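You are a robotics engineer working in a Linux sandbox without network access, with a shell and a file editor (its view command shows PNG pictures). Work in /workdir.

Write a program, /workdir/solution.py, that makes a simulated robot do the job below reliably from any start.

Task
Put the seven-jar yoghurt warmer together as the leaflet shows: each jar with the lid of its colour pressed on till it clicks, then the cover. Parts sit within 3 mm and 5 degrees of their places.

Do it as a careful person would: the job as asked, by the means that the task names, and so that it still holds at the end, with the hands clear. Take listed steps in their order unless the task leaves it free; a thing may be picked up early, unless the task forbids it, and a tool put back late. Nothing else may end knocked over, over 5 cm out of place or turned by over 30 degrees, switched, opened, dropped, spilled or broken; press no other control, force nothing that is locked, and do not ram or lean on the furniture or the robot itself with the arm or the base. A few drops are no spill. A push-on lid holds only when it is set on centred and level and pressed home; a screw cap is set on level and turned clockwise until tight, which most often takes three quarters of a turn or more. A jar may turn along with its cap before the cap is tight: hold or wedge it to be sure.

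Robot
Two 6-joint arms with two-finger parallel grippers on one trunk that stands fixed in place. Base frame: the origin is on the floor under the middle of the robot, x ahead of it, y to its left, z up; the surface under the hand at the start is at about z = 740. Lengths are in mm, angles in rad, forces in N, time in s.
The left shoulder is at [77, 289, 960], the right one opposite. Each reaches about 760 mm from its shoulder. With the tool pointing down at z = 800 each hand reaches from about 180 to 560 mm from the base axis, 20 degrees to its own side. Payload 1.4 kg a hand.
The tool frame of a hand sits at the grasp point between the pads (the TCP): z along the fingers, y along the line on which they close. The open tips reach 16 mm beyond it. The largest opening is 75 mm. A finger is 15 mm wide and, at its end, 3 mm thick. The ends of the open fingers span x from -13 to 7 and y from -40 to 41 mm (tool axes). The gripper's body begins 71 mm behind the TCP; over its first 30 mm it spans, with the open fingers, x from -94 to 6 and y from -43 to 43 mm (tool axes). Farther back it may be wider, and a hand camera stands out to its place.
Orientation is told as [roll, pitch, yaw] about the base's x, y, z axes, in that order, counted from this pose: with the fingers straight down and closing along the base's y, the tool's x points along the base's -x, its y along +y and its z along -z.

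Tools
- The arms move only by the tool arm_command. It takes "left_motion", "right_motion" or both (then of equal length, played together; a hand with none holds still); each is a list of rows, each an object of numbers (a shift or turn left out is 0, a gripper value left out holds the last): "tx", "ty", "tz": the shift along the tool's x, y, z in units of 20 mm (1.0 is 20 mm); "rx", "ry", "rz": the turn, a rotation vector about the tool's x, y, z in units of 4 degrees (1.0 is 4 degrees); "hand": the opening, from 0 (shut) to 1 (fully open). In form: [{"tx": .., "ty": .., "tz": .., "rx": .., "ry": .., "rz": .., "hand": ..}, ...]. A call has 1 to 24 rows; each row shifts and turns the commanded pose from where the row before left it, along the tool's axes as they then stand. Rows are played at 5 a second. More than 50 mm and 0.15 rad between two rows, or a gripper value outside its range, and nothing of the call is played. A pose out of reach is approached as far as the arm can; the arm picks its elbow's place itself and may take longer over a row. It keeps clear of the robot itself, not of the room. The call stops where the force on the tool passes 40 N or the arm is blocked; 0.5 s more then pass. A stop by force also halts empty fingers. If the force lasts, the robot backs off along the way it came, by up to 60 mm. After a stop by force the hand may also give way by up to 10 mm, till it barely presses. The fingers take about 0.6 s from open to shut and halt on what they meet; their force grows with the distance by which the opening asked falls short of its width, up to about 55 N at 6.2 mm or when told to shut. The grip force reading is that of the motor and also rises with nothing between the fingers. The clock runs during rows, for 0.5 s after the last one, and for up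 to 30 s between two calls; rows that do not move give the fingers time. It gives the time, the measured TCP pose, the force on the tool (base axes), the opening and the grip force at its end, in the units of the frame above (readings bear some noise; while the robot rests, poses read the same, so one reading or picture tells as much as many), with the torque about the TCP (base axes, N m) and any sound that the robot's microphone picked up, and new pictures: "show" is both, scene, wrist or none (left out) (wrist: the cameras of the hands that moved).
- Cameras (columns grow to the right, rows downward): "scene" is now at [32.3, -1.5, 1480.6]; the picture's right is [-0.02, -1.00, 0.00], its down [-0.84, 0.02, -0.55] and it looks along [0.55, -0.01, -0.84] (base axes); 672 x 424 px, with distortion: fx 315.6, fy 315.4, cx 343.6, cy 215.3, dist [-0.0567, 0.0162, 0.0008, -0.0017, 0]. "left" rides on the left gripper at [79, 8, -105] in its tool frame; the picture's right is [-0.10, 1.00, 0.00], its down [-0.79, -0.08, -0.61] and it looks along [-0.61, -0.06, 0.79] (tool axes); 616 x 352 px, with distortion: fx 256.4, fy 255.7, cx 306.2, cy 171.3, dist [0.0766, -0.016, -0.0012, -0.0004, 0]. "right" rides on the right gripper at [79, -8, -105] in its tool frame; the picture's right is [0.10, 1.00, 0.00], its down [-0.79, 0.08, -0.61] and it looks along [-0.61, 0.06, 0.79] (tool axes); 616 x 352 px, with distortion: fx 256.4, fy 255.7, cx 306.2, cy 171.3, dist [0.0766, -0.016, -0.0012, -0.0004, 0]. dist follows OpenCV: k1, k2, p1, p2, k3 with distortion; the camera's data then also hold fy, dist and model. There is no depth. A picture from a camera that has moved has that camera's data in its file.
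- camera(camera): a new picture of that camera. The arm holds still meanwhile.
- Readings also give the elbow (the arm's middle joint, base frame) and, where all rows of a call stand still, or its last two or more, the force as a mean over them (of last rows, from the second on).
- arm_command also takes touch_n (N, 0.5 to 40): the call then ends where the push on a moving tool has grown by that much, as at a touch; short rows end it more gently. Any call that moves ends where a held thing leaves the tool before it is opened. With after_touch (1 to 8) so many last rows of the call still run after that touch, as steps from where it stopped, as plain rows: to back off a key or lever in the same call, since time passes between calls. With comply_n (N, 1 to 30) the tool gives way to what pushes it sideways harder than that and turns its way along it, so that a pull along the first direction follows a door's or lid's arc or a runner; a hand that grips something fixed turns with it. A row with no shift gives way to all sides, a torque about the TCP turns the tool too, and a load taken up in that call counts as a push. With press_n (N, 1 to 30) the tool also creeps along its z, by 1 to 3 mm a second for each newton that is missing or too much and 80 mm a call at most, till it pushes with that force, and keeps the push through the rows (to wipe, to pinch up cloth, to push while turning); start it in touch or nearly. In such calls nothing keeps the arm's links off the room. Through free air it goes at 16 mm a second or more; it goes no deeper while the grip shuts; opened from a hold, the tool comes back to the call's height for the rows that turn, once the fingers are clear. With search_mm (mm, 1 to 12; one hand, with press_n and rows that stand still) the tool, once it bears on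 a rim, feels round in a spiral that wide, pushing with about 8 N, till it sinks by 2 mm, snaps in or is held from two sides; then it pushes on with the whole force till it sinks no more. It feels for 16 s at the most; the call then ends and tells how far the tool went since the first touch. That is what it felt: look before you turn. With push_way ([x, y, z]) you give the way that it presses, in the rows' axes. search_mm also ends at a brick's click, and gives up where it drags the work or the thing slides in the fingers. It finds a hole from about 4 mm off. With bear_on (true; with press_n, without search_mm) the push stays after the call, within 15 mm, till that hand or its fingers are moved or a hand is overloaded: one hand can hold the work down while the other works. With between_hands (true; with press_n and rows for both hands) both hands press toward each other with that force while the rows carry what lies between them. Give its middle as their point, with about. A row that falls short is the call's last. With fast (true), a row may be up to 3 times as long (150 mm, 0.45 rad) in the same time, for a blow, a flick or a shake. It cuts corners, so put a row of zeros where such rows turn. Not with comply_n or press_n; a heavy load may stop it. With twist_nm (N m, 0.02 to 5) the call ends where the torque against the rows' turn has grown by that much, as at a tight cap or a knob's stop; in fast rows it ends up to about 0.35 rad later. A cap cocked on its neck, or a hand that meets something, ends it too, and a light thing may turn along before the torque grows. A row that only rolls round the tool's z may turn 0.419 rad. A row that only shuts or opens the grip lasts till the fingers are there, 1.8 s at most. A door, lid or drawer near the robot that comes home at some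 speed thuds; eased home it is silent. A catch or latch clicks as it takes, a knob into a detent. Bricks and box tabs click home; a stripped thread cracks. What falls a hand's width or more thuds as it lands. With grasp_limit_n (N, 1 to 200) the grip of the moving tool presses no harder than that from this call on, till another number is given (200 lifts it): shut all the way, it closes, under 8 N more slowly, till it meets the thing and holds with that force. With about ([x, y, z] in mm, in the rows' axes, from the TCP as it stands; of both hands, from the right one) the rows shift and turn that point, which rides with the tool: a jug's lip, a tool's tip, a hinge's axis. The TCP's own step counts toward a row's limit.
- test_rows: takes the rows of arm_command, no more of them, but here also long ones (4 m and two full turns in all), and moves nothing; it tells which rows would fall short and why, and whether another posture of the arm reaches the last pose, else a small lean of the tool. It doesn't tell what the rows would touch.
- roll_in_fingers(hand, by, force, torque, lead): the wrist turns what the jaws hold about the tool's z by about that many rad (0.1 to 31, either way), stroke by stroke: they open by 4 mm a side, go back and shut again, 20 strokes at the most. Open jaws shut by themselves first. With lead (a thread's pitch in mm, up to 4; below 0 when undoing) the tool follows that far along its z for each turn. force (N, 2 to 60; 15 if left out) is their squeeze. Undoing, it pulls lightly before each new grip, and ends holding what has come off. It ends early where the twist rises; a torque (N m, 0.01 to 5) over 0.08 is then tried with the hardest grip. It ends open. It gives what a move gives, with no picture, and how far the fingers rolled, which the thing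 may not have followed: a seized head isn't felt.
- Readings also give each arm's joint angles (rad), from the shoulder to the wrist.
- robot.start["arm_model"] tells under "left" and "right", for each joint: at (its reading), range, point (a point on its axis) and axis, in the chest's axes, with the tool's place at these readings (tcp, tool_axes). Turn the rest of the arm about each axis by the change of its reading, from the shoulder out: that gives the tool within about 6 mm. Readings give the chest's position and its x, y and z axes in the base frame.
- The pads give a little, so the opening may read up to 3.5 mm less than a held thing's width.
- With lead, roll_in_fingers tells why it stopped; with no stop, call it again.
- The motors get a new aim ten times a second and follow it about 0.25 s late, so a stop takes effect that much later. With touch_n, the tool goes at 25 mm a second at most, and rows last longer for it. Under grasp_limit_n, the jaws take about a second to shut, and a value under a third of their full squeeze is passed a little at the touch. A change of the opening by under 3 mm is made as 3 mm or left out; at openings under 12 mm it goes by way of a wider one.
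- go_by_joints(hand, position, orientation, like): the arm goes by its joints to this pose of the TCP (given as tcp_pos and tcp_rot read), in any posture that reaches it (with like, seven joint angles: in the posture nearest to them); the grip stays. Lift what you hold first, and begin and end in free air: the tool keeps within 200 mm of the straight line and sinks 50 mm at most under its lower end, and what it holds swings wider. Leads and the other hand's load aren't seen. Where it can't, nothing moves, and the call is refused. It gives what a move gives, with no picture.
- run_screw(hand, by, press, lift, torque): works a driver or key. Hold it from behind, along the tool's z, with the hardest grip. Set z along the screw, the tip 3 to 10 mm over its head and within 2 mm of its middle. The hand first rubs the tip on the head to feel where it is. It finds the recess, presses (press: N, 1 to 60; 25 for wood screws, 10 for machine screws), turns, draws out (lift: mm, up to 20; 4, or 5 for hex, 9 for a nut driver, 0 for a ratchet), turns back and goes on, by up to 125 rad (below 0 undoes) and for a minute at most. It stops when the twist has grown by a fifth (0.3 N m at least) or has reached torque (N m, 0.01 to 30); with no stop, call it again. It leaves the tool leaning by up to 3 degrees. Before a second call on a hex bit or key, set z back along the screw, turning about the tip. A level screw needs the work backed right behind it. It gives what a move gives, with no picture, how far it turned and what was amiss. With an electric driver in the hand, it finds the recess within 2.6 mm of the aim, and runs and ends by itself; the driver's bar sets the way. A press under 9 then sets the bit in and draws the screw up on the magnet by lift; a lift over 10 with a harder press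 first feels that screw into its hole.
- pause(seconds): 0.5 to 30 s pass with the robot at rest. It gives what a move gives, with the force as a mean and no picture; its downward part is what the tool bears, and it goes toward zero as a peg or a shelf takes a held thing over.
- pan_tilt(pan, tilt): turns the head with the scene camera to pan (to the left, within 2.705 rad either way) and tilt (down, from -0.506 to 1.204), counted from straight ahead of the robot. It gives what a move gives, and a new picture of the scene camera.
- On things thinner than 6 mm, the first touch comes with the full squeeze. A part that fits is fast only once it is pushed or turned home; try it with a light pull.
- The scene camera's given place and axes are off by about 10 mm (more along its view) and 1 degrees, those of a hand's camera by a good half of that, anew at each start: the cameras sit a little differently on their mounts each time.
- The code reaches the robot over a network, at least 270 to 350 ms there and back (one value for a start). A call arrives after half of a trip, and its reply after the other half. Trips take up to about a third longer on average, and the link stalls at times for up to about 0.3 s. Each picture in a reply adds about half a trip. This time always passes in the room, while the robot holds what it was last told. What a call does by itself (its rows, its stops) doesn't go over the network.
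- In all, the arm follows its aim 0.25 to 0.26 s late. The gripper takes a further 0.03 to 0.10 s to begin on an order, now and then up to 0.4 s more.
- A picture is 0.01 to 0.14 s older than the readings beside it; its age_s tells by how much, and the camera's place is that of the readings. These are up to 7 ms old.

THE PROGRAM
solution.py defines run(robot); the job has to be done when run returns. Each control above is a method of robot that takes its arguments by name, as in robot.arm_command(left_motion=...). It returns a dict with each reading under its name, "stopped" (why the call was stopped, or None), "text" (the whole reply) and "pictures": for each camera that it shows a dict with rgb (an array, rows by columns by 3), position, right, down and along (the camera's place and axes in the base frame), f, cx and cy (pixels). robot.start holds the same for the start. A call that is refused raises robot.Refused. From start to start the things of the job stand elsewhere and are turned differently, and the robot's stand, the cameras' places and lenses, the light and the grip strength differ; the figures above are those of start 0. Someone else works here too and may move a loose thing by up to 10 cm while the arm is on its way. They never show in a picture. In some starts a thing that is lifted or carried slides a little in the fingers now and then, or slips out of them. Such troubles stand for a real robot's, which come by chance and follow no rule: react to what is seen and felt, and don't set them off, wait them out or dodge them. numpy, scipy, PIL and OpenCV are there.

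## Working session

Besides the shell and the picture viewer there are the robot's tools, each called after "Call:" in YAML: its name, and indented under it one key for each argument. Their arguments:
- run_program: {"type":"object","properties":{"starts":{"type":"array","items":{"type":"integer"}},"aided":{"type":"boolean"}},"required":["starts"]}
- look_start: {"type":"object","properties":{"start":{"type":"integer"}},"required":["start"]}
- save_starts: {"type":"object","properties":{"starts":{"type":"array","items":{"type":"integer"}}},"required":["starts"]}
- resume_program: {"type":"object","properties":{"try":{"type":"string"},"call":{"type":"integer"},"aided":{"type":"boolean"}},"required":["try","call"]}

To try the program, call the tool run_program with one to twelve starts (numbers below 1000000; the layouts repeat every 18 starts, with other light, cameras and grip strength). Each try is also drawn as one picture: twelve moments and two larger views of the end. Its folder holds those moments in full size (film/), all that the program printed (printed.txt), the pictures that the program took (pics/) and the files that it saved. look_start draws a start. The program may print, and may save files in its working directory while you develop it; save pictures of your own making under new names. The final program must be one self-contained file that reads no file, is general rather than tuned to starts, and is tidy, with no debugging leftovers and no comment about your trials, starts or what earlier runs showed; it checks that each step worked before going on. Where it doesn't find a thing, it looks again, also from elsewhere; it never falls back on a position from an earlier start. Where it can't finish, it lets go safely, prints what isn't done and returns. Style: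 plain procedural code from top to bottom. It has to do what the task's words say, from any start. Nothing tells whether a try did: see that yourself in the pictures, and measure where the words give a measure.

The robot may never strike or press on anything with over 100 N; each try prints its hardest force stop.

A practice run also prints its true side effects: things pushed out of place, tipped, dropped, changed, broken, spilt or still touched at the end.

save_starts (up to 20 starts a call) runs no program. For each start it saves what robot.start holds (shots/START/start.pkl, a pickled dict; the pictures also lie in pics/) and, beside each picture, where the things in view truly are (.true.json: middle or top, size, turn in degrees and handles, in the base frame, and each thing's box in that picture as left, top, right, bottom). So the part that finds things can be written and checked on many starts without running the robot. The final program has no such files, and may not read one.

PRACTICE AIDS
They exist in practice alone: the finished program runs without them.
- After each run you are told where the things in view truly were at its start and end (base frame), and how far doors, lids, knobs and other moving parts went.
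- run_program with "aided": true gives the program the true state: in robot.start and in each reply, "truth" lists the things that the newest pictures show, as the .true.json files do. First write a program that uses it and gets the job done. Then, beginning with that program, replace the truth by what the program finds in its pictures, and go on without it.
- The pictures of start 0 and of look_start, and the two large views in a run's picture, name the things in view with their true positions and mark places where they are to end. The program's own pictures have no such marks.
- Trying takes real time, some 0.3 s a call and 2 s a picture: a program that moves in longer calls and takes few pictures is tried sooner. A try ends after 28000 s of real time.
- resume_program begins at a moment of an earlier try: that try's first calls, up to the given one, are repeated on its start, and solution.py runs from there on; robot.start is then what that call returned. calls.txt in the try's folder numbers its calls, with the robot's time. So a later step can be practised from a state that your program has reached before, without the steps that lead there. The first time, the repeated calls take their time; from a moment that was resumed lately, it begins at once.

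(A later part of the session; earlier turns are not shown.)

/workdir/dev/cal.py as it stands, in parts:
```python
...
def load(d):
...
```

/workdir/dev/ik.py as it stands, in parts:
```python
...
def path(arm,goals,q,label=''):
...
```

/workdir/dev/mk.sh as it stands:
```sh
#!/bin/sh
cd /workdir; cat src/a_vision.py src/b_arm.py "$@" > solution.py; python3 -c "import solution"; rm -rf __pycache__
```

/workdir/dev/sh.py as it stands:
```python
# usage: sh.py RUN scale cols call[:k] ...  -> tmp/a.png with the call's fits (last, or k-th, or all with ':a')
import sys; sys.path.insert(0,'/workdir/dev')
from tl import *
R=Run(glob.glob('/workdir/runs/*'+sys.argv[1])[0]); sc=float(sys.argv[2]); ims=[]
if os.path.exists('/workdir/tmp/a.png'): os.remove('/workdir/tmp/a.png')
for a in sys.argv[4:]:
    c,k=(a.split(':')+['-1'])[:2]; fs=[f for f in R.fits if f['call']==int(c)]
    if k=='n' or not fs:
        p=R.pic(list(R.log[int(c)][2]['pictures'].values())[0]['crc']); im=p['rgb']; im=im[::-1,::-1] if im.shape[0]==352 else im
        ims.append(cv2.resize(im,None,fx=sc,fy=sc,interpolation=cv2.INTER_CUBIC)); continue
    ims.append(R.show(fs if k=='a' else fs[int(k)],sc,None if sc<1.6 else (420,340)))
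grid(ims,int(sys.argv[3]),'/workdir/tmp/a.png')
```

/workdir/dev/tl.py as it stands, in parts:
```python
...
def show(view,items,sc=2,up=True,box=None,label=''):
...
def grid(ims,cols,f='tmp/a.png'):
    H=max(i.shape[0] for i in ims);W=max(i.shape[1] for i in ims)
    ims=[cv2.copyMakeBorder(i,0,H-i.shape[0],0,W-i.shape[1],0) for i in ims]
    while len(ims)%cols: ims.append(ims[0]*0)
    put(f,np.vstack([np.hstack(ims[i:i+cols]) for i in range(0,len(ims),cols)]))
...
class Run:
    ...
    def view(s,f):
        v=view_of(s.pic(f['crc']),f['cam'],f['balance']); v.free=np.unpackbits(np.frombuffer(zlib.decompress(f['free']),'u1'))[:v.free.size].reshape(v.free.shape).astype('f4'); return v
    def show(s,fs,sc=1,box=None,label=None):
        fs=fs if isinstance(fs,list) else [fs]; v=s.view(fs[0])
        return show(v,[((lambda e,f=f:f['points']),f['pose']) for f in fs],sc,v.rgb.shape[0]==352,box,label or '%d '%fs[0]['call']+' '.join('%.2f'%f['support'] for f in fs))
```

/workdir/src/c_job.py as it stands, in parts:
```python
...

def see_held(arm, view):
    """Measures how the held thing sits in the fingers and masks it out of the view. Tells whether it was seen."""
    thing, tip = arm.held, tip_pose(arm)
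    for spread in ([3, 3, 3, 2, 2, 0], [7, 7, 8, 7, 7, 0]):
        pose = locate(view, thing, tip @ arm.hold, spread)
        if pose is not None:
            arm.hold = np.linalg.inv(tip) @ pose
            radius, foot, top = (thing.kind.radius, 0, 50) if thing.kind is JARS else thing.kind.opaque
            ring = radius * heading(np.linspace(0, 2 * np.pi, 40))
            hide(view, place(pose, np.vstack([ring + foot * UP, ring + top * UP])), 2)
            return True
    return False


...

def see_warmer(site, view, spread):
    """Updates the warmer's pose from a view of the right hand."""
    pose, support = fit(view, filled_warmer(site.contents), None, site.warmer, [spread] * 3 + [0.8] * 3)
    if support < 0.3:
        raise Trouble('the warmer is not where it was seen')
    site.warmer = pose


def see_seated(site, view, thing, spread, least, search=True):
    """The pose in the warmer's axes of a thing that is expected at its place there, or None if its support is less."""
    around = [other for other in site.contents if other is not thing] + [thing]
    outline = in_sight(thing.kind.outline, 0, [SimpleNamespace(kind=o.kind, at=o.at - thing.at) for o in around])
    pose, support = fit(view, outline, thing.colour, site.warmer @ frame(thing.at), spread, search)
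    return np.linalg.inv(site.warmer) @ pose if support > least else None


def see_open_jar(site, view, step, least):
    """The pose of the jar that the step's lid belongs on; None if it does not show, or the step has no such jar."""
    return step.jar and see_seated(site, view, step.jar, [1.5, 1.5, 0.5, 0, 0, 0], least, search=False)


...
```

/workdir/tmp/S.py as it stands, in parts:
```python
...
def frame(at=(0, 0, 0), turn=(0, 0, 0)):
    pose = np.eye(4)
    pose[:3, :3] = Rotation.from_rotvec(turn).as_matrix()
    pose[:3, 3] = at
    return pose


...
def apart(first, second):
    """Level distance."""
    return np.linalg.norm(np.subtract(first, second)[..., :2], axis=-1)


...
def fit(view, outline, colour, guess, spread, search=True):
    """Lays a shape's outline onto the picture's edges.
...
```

```bash
cd /workdir && python3 dev/lg.py 022_start33 119 122 | grep -v "find_fallen" | cut -c1-150; python3 dev/sh.py 022_start33 2.5 3 127:1 127:3 127:n 128 132:0 134:2 >/dev/null; python3 - <<'E'
import sys; sys.path.insert(0,'/workdir/dev')
from tl import *
R=Run('runs/022_start33'); F=lambda c,k:[f for f in R.fits if f['call']==c][k]
grid([R.show(F(c,k),3,(420,340)) for c,k in((127,1),(127,3),(128,0),(130,0),(132,0),(134,2))],3)
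E
```

```text
119 0s carry_out>fetch>head_view
  survey KNOB 0.91 n104 [500.5 313.3 749.9] d[0.5 -1.7 -0.1] lean 0.0
  survey KNOB 0.57 n104 [673.3 -567.9 749.8] d[-1.7 2.1 -0.2] lean 0.0
  survey LID 0.92 n104 [386.4 450.7 749.9] d[1.4 0.7 -0.1] lean 0.0
  survey LID 0.84 n104 [428. -532.5 749.9] d[-2. 2.5 -0.1] lean 0.0
  survey LID 0.84 n104 [619.3 -452.3 749.9] d[-0.7 2.7 -0.1] lean 0.0
  survey LID 0.83 n104 [524.6 -532. 749.9] d[-0.4 3. -0.1] lean 0.0
  survey LID 0.89 n104 [602.6 462.3 749.7] d[-2.4 -2.7 -0.3] lean 0.0
  survey LID 0.82 n104 [621.6 -532. 749.7] d[-3.4 3. -0.3] lean 0.0
  survey LID 0.51 n104 [524.4 -453.5 749.7] d[-5.6 1.5 -0.3] lean 0.0
120 321s sight>travel.m r11 [480.8 -440.8 886.6] F[-1 1 -1] g74.6
  identify LID 0.30 n104 [525.8 -453.1 741.3] d[-4.2 1.9 -5.7] lean 0.0
  identify LID 0.27 n104 [523.1 -450.1 740.3] d[-2.8 3. -1. ] lean 0.0
  identify LID 0.63 n104 [517. -449.7 750. ] d[-13. 5.3 -4. ] lean 12.4
  identify LID 0.64 n104 [516.8 -449.6 750.2] d[-0.1 0. 0.1] lean 12.5
121 325s fetch>pick.m r8 [523.6 -448.3 795.3] F[0 0 0] g74.6 |wl 520,-449,750 t0
  follow LID 0.52 n104 [515.4 -448.6 751.9] d[-1.5 1. 1.8] lean 12.9
```

View /workdir/tmp/a.png

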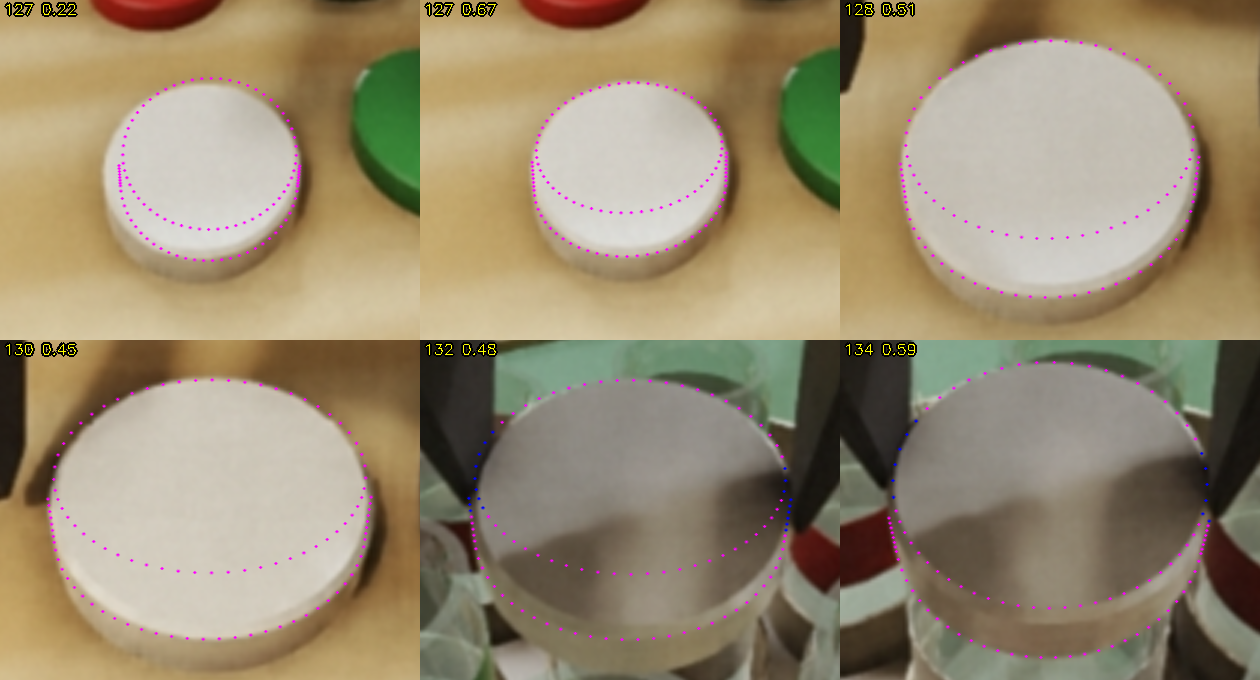

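```bash
cd /workdir && dev/mk.sh src/c_job.py && cp solution.py tmp/S.py && cat > tmp/v7.py <<'E'
import sys; sys.path[:0]=['/workdir/dev','/workdir/tmp']
from tl import *
import S
from types import SimpleNamespace as N
KIND={'jar':S.JARS,'lid':S.LIDS,'cover':S.COVER}
cases=[]
for d in sorted(glob.glob('runs/018_*')+glob.glob('runs/020_*')+glob.glob('runs/022_*')):
    R=Run(d); E=pickle.load(open(d+'/ev.pkl','rb'))
    for e in E:
        if e['name']=='sight':
            th=e['args'][2]; fs=[f for f in R.fits if f['call']==e['last']]
            if not fs: continue
            T=[t for t in R.log[e['last']][2]['truth'] if t['name'].startswith(th['colour']) and th['kind'] in t['name']]
            t=min(T,key=lambda t:apart(t['centre'],th['at']),default=None)
            cases.append(dict(d=d,call=e['last'],view=R.view(fs[0]) if th['colour']=='white' or 'trouble' in e else None,kind=th['kind'],colour=th['colour'],at=th['at'],true=t and np.r_[t['centre'][:2],t['foot_top_z'][0]],sup=fs[1]['support'],pose=fs[1]['pose']))
pickle.dump(cases,open('tmp/cases.pkl','wb'))
for k in KIND:
    for col in('white','red','green','blue'):
        C=[c for c in cases if c['kind']==k and c['colour']==col]
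        if C: print(k,col,len(C),np.sort([c['sup'] for c in C])[:12],np.median([c['sup'] for c in C]).round(2),'guess off',np.sort([apart(c['at'],c['pose'][:3,3]) for c in C if c['sup']>.45])[-4:])
E
python3 tmp/v7.py; cat > tmp/v8.py <<'E'
import sys; sys.path[:0]=['/workdir/dev','/workdir/tmp']
from tl import *
import S
cases=[c for c in pickle.load(open('tmp/cases.pkl','rb')) if c['view'] is not None and c['kind']=='lid' and c['colour']=='white']
for c in cases:
    v=c['view']; res=[]
    for s in [(0,0),(8,8),(-8,8),(8,-8),(-8,-8)]:
        p,_=S.fit(v,S.LID,'white',frame(c['at']+[*s,-3]),[12,12,7,0,0,0] if s==(0,0) else [6,6,6,0,0,0]); p,u=S.fit(v,S.LID,'white',p,[2,2,2,0,0,0]); res.append('%.2f(%.0f,%.0f,%.0f)'%(u,*(p[:3,3]-c['true'])))
    print(c['d'][5:],c['call'],(c['at']-c['true']).round(),*res)
E
python3 tmp/v8.py
```

```text
jar white 25 [0.3  0.4  0.48 0.6  0.62 0.62 0.62 0.64 0.64 0.68 0.68 0.69] 0.69 guess off [12.3  12.65 12.84 14.43]
jar red 71 [0.14 0.39 0.42 0.71 0.71 0.75 0.75 0.76 0.76 0.77 0.77 0.77] 0.82 guess off [10.8  11.97 12.77 14.17]
jar green 69 [0.64 0.67 0.7  0.7  0.7  0.72 0.73 0.74 0.74 0.75 0.75 0.75] 0.84 guess off [10.74 11.   11.69 12.13]
lid white 25 [0.22 0.27 0.58 0.59 0.6  0.6  0.6  0.61 0.61 0.61 0.61 0.61] 0.61 guess off [11.94 12.51 15.04 15.07]
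lid red 71 [0.62 0.63 0.64 0.65 0.65 0.66 0.66 0.66 0.67 0.67 0.67 0.67] 0.73 guess off [19.9  20.08 22.65 23.43]
lid green 54 [0.6  0.6  0.61 0.62 0.65 0.65 0.67 0.67 0.67 0.68 0.68 0.69] 0.76 guess off [20.65 20.94 22.12 31.21]
cover blue 24 [0.79 0.9  0.91 0.93 0.94 0.95 0.95 0.95 0.95 0.95 0.96 0.96] 0.96 guess off [16.53 16.84 17.8  21.94]
018_start0 132 [  5. -11.   0.] 0.61(0,-0,0) 0.60(1,-1,-0) 0.61(0,-0,0) 0.60(1,-1,-0) 0.60(0,-0,0)
018_start1 141 [10. -6.  0.] 0.61(-5,-3,-2) 0.24(7,-10,-16) 0.61(-5,-3,-2) 0.25(8,-12,-18) 0.60(-5,-3,-2)Traceback (most recent call last):
  File "/workdir/tmp/v8.py", line 8, in <module>
    p,_=S.fit(v,S.LID,'white',frame(c['at']+[*s,-3]),[12,12,7,0,0,0] if s==(0,0) else [6,6,6,0,0,0]); p,u=S.fit(v,S.LID,'white',p,[2,2,2,0,0,0]); res.append('%.2f(%.0f,%.0f,%.0f)'%(u,*(p[:3,3]-c['true'])))
                                                                                                                                                                                         ~~~~~~~^~~~~~~~~~
TypeError: unsupported operand type(s) for -: 'float' and 'NoneType'
```

```bash
cd /workdir && cat > tmp/v8.py <<'E'
import sys; sys.path[:0]=['/workdir/dev','/workdir/tmp']
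from tl import *
import S
KIND={'jar':S.JARS,'lid':S.LIDS,'cover':S.COVER}
cases=[c for c in pickle.load(open('tmp/cases.pkl','rb')) if c['view'] is not None and (c['sup']<.55 or c['kind']=='lid')]
for c in cases:
    v=c['view']; res=[]; O=KIND[c['kind']].outline
    for s in [(0,0),(11,11),(-11,11),(11,-11),(-11,-11)]:
        p,_=S.fit(v,O,c['colour'],frame(c['at']+[*s,-3]),[12,12,7,0,0,0] if s==(0,0) else [7,7,4,0,0,0]); p,u=S.fit(v,O,c['colour'],p,[2,2,2,0,0,0]); res.append('%.2f(%.0f,%.0f,%.0f)'%(u,*(p[:3,3]-c['at'])))
    print(c['d'][5:],c['call'],c['colour'],c['kind'],None if c['true'] is None else (c['true']-c['at']).round(),*res)
E
python3 tmp/v8.py
```

```text
018_start0 132 white lid [-5. 11.  0.] 0.61(-5,11,0) 0.60(-4,10,-0) 0.61(-5,11,0) 0.60(-4,10,-0) 0.60(-5,11,0)
018_start1 141 white lid [-10.   6.   0.] 0.61(-15,3,-2) 0.61(-15,3,-2) 0.61(-15,3,-2) 0.60(-14,3,-2) 0.60(-15,3,-2)
018_start1 271 white lid None 0.66(-11,-1,-8) 0.66(-11,-1,-8) 0.66(-12,-0,-8) 0.66(-11,-1,-8) 0.66(-11,-1,-8)
018_start13 126 white lid [0. 6. 0.] 0.66(-10,4,-2) 0.66(-10,4,-2) 0.66(-10,4,-2) 0.35(-5,2,-8) 0.66(-10,4,-2)
018_start20 151 white lid [ 5. 11.  0.] 0.64(1,11,-1) 0.64(1,11,-1) 0.64(1,11,-1) 0.64(1,11,-1) 0.64(1,11,-1)
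018_start21 133 white lid [-5.  6.  0.] 0.60(-9,5,-1) 0.60(-9,5,-1) 0.60(-9,5,-1) 0.35(-3,0,-8) 0.60(-9,5,-1)
018_start23 125 white lid [-5. 11.  0.] 0.61(-2,12,-1) 0.62(-1,12,-1) 0.60(-2,12,-0) 0.61(-1,12,-1) 0.61(-2,12,-1)
018_start24 17 white jar [-34.  26.   3.] 0.30(27,7,-5) 0.32(22,6,-0) 0.14(-20,2,-6) 0.29(20,6,2) 0.16(-19,1,-6)
018_start24 138 white lid [ 0. 11.  0.] 0.62(0,10,1) 0.62(0,10,1) 0.62(0,10,1) 0.62(0,10,1) 0.62(0,10,1)
018_start4 29 white jar [-223. -902.   -1.] 0.40(25,0,24) 0.43(21,10,3) 0.35(-19,21,-10) 0.33(17,-10,-6) 0.37(-16,-10,-6)
018_start4 150 white lid [5. 6. 0.] 0.63(-4,4,-1) 0.63(-4,4,-1) 0.63(-4,4,-1) 0.64(-2,4,-3) 0.63(-4,4,-1)
020_start0 126 white lid [-5. 11.  0.] 0.60(-4,11,-0) 0.59(-4,11,-0) 0.60(-4,11,-0) 0.59(-4,11,-1) 0.59(-4,11,-0)
020_start1 131 white lid [-10.   6.   0.] 0.63(-15,4,-1) 0.62(-15,3,-1) 0.63(-15,4,-1) 0.33(-8,2,-9) 0.62(-15,4,-1)
020_start25 126 white lid [5. 6. 0.] 0.61(-1,6,-1) 0.62(-0,6,-1) 0.61(-1,6,-0) 0.62(-0,6,-1) 0.61(-1,6,-1)
020_start26 71 red jar [ -54. -653.   23.] 0.39(22,12,18) 0.33(14,10,-2) 0.31(-10,8,-7) 0.31(19,6,-2) 0.27(-19,-7,-3)
020_start26 75 red jar [ -54. -652.   22.] 0.42(18,12,16) 0.33(16,6,-5) 0.33(3,6,-4) 0.32(8,-7,-7) 0.29(-20,-7,-7)
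020_start26 144 white lid [5. 1. 0.] 0.64(1,-0,-1) 0.65(2,-0,-1) 0.62(1,-0,-1) 0.65(2,-0,-1) 0.63(1,-0,-1)
020_start27 136 white lid [-5.  6.  0.] 0.62(-11,5,-1) 0.63(-11,5,-1) 0.62(-11,5,-1) 0.37(-5,3,-7) 0.62(-11,5,-1)
020_start31 15 white jar [-5.  2.  0.] 0.48(-14,2,-3) 0.19(11,12,-1) 0.48(-14,2,-3) 0.33(-6,8,3) 0.49(-14,2,-3)
020_start31 31 red jar [-5. 57.  0.] 0.14(-19,3,-10) 0.17(-0,2,-7) 0.15(-9,1,-1) 0.15(1,-16,-7) 0.09(-24,-23,-5)
020_start31 137 white lid [ 0. -4.  0.] 0.58(-10,-7,-2) 0.27(-3,-11,-4) 0.58(-10,-7,-2) 0.38(-7,-9,-6) 0.57(-10,-7,-2)
022_start0 126 white lid [-5. 11.  0.] 0.63(-5,11,-0) 0.63(-4,11,-1) 0.64(-5,11,-0) 0.63(-4,11,-1) 0.64(-5,11,-1)
022_start26 126 white lid [5. 1. 0.] 0.64(2,-1,-1) 0.65(3,-1,-1) 0.64(2,-0,-1) 0.65(3,-1,-2) 0.64(2,-1,-1)
022_start28 128 white lid [10.  6.  0.] 0.62(2,4,-2) 0.61(2,4,-2) 0.62(1,4,-1) 0.59(2,4,-2) 0.62(2,4,-2)
022_start29 131 white lid [10.  6.  0.] 0.61(-6,6,-4) 0.61(-6,6,-4) 0.60(-6,6,-4) 0.44(-4,4,-7) 0.61(-6,6,-4)
022_start32 122 white lid [0. 1. 0.] 0.60(-4,-1,0) 0.55(-3,-1,-0) 0.58(-4,-0,1) 0.33(1,-4,-5) 0.62(-3,-1,0)
022_start33 120 white lid [-10.   6.   0.] 0.27(-7,5,-10) 0.65(-14,6,-2) 0.64(-14,6,-2) 0.64(-14,6,-2) 0.65(-14,6,-2)
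022_start33 127 white lid [-10.   6.   0.] 0.22(-2,0,-15) 0.65(-14,5,-2) 0.64(-15,5,-2) 0.65(-14,5,-2) 0.64(-15,5,-2)
022_start33 144 white lid [  8.   4. -10.] 0.61(3,6,-8) 0.62(3,6,-8) 0.61(3,6,-7) 0.60(3,6,-7) 0.68(-1,-1,0)
022_start34 135 white lid [-5. 11.  0.] 0.59(-5,11,0) 0.59(-5,10,0) 0.60(-5,11,0) 0.59(-5,10,-0) 0.59(-5,11,0)
022_start35 126 white lid [5. 1. 0.] 0.62(-8,-2,0) 0.62(-8,-2,0) 0.62(-8,-2,0) 0.29(-5,-5,-4) 0.62(-8,-2,0)
```

```bash
cd /workdir && python3 - <<'E'
import sys; sys.path.insert(0,'/workdir/dev')
from tl import *
R=Run('runs/020_start31'); fs=[f for f in R.fits if 15<=f['call']<=28 and f['colour']=='white']
grid([R.show(f,2.5,(420,400)) for f in fs[1:9]],4)
for d in sorted(glob.glob('runs/018_*')+glob.glob('runs/020_*')+glob.glob('runs/022_*')):
    R=Run(d); low={}
    last={}
    for f in R.fits:
        by=[b for b in f['by'] if b not in('locate','identify','see_seated')][-1]
        if by in('follow','see_held','see_warmer','inspect','see_open_jar'): last[(f['call'],by,f['shape'][:3],f['colour'])]=f['support']
    for (c,*k),s in last.items(): low[tuple(k)]=min(low.get(tuple(k),(9,0)),(s,c))
    print(d[5:],'; '.join('%s %s %s %.2f@%d'%(k[0].replace('see_',''),k[1],(k[2] or '')[:1],*v) for k,v in low.items() if v[0]<.56 and k[0]!='see_open_jar'))
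E
```

```text
018_start0 warmer ?  0.53@211
018_start1 warmer ?  0.49@249; inspect ? w 0.32@336; inspect ? r 0.23@56; inspect JAR r 0.25@56; follow LID w 0.26@205; inspect LID w 0.40@287
018_start13 warmer ?  0.41@117
018_start20 warmer ?  0.47@202; inspect ? g 0.29@113; inspect JAR g 0.38@113
018_start21 warmer ?  0.47@222; follow LID r 0.13@175
018_start23 warmer ?  0.50@218
018_start24 held JAR w 0.53@30; warmer ?  0.43@219
018_start4 warmer ?  0.46@341; inspect ? w 0.29@26; inspect JAR w 0.38@32
020_start0 inspect ? g 0.31@370; follow LID g 0.33@325; inspect LID g 0.47@281
020_start1 follow JAR g 0.17@112
020_start25 warmer ?  0.55@260
020_start26 inspect ? w 0.43@180; follow JAR r 0.23@67; follow LID w 0.38@211; inspect LID w 0.47@180
020_start27 follow JAR g 0.15@79
020_start31 warmer ?  0.40@324; inspect ? w 0.55@28; held LID w 0.53@146
022_start0 warmer ?  0.51@328
022_start26 warmer ?  0.51@337
022_start28 warmer ?  0.51@340; inspect ? w 0.53@26
022_start29 warmer ?  0.52@358
022_start32 follow JAR w 0.55@18; warmer ?  0.52@257; follow LID r 0.06@201
022_start33 follow LID w 0.43@123; held LID w 0.48@132
022_start34 warmer ?  0.51@347; follow LID r 0.08@213
022_start35 held JAR w 0.55@24; warmer ?  0.48@301
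```

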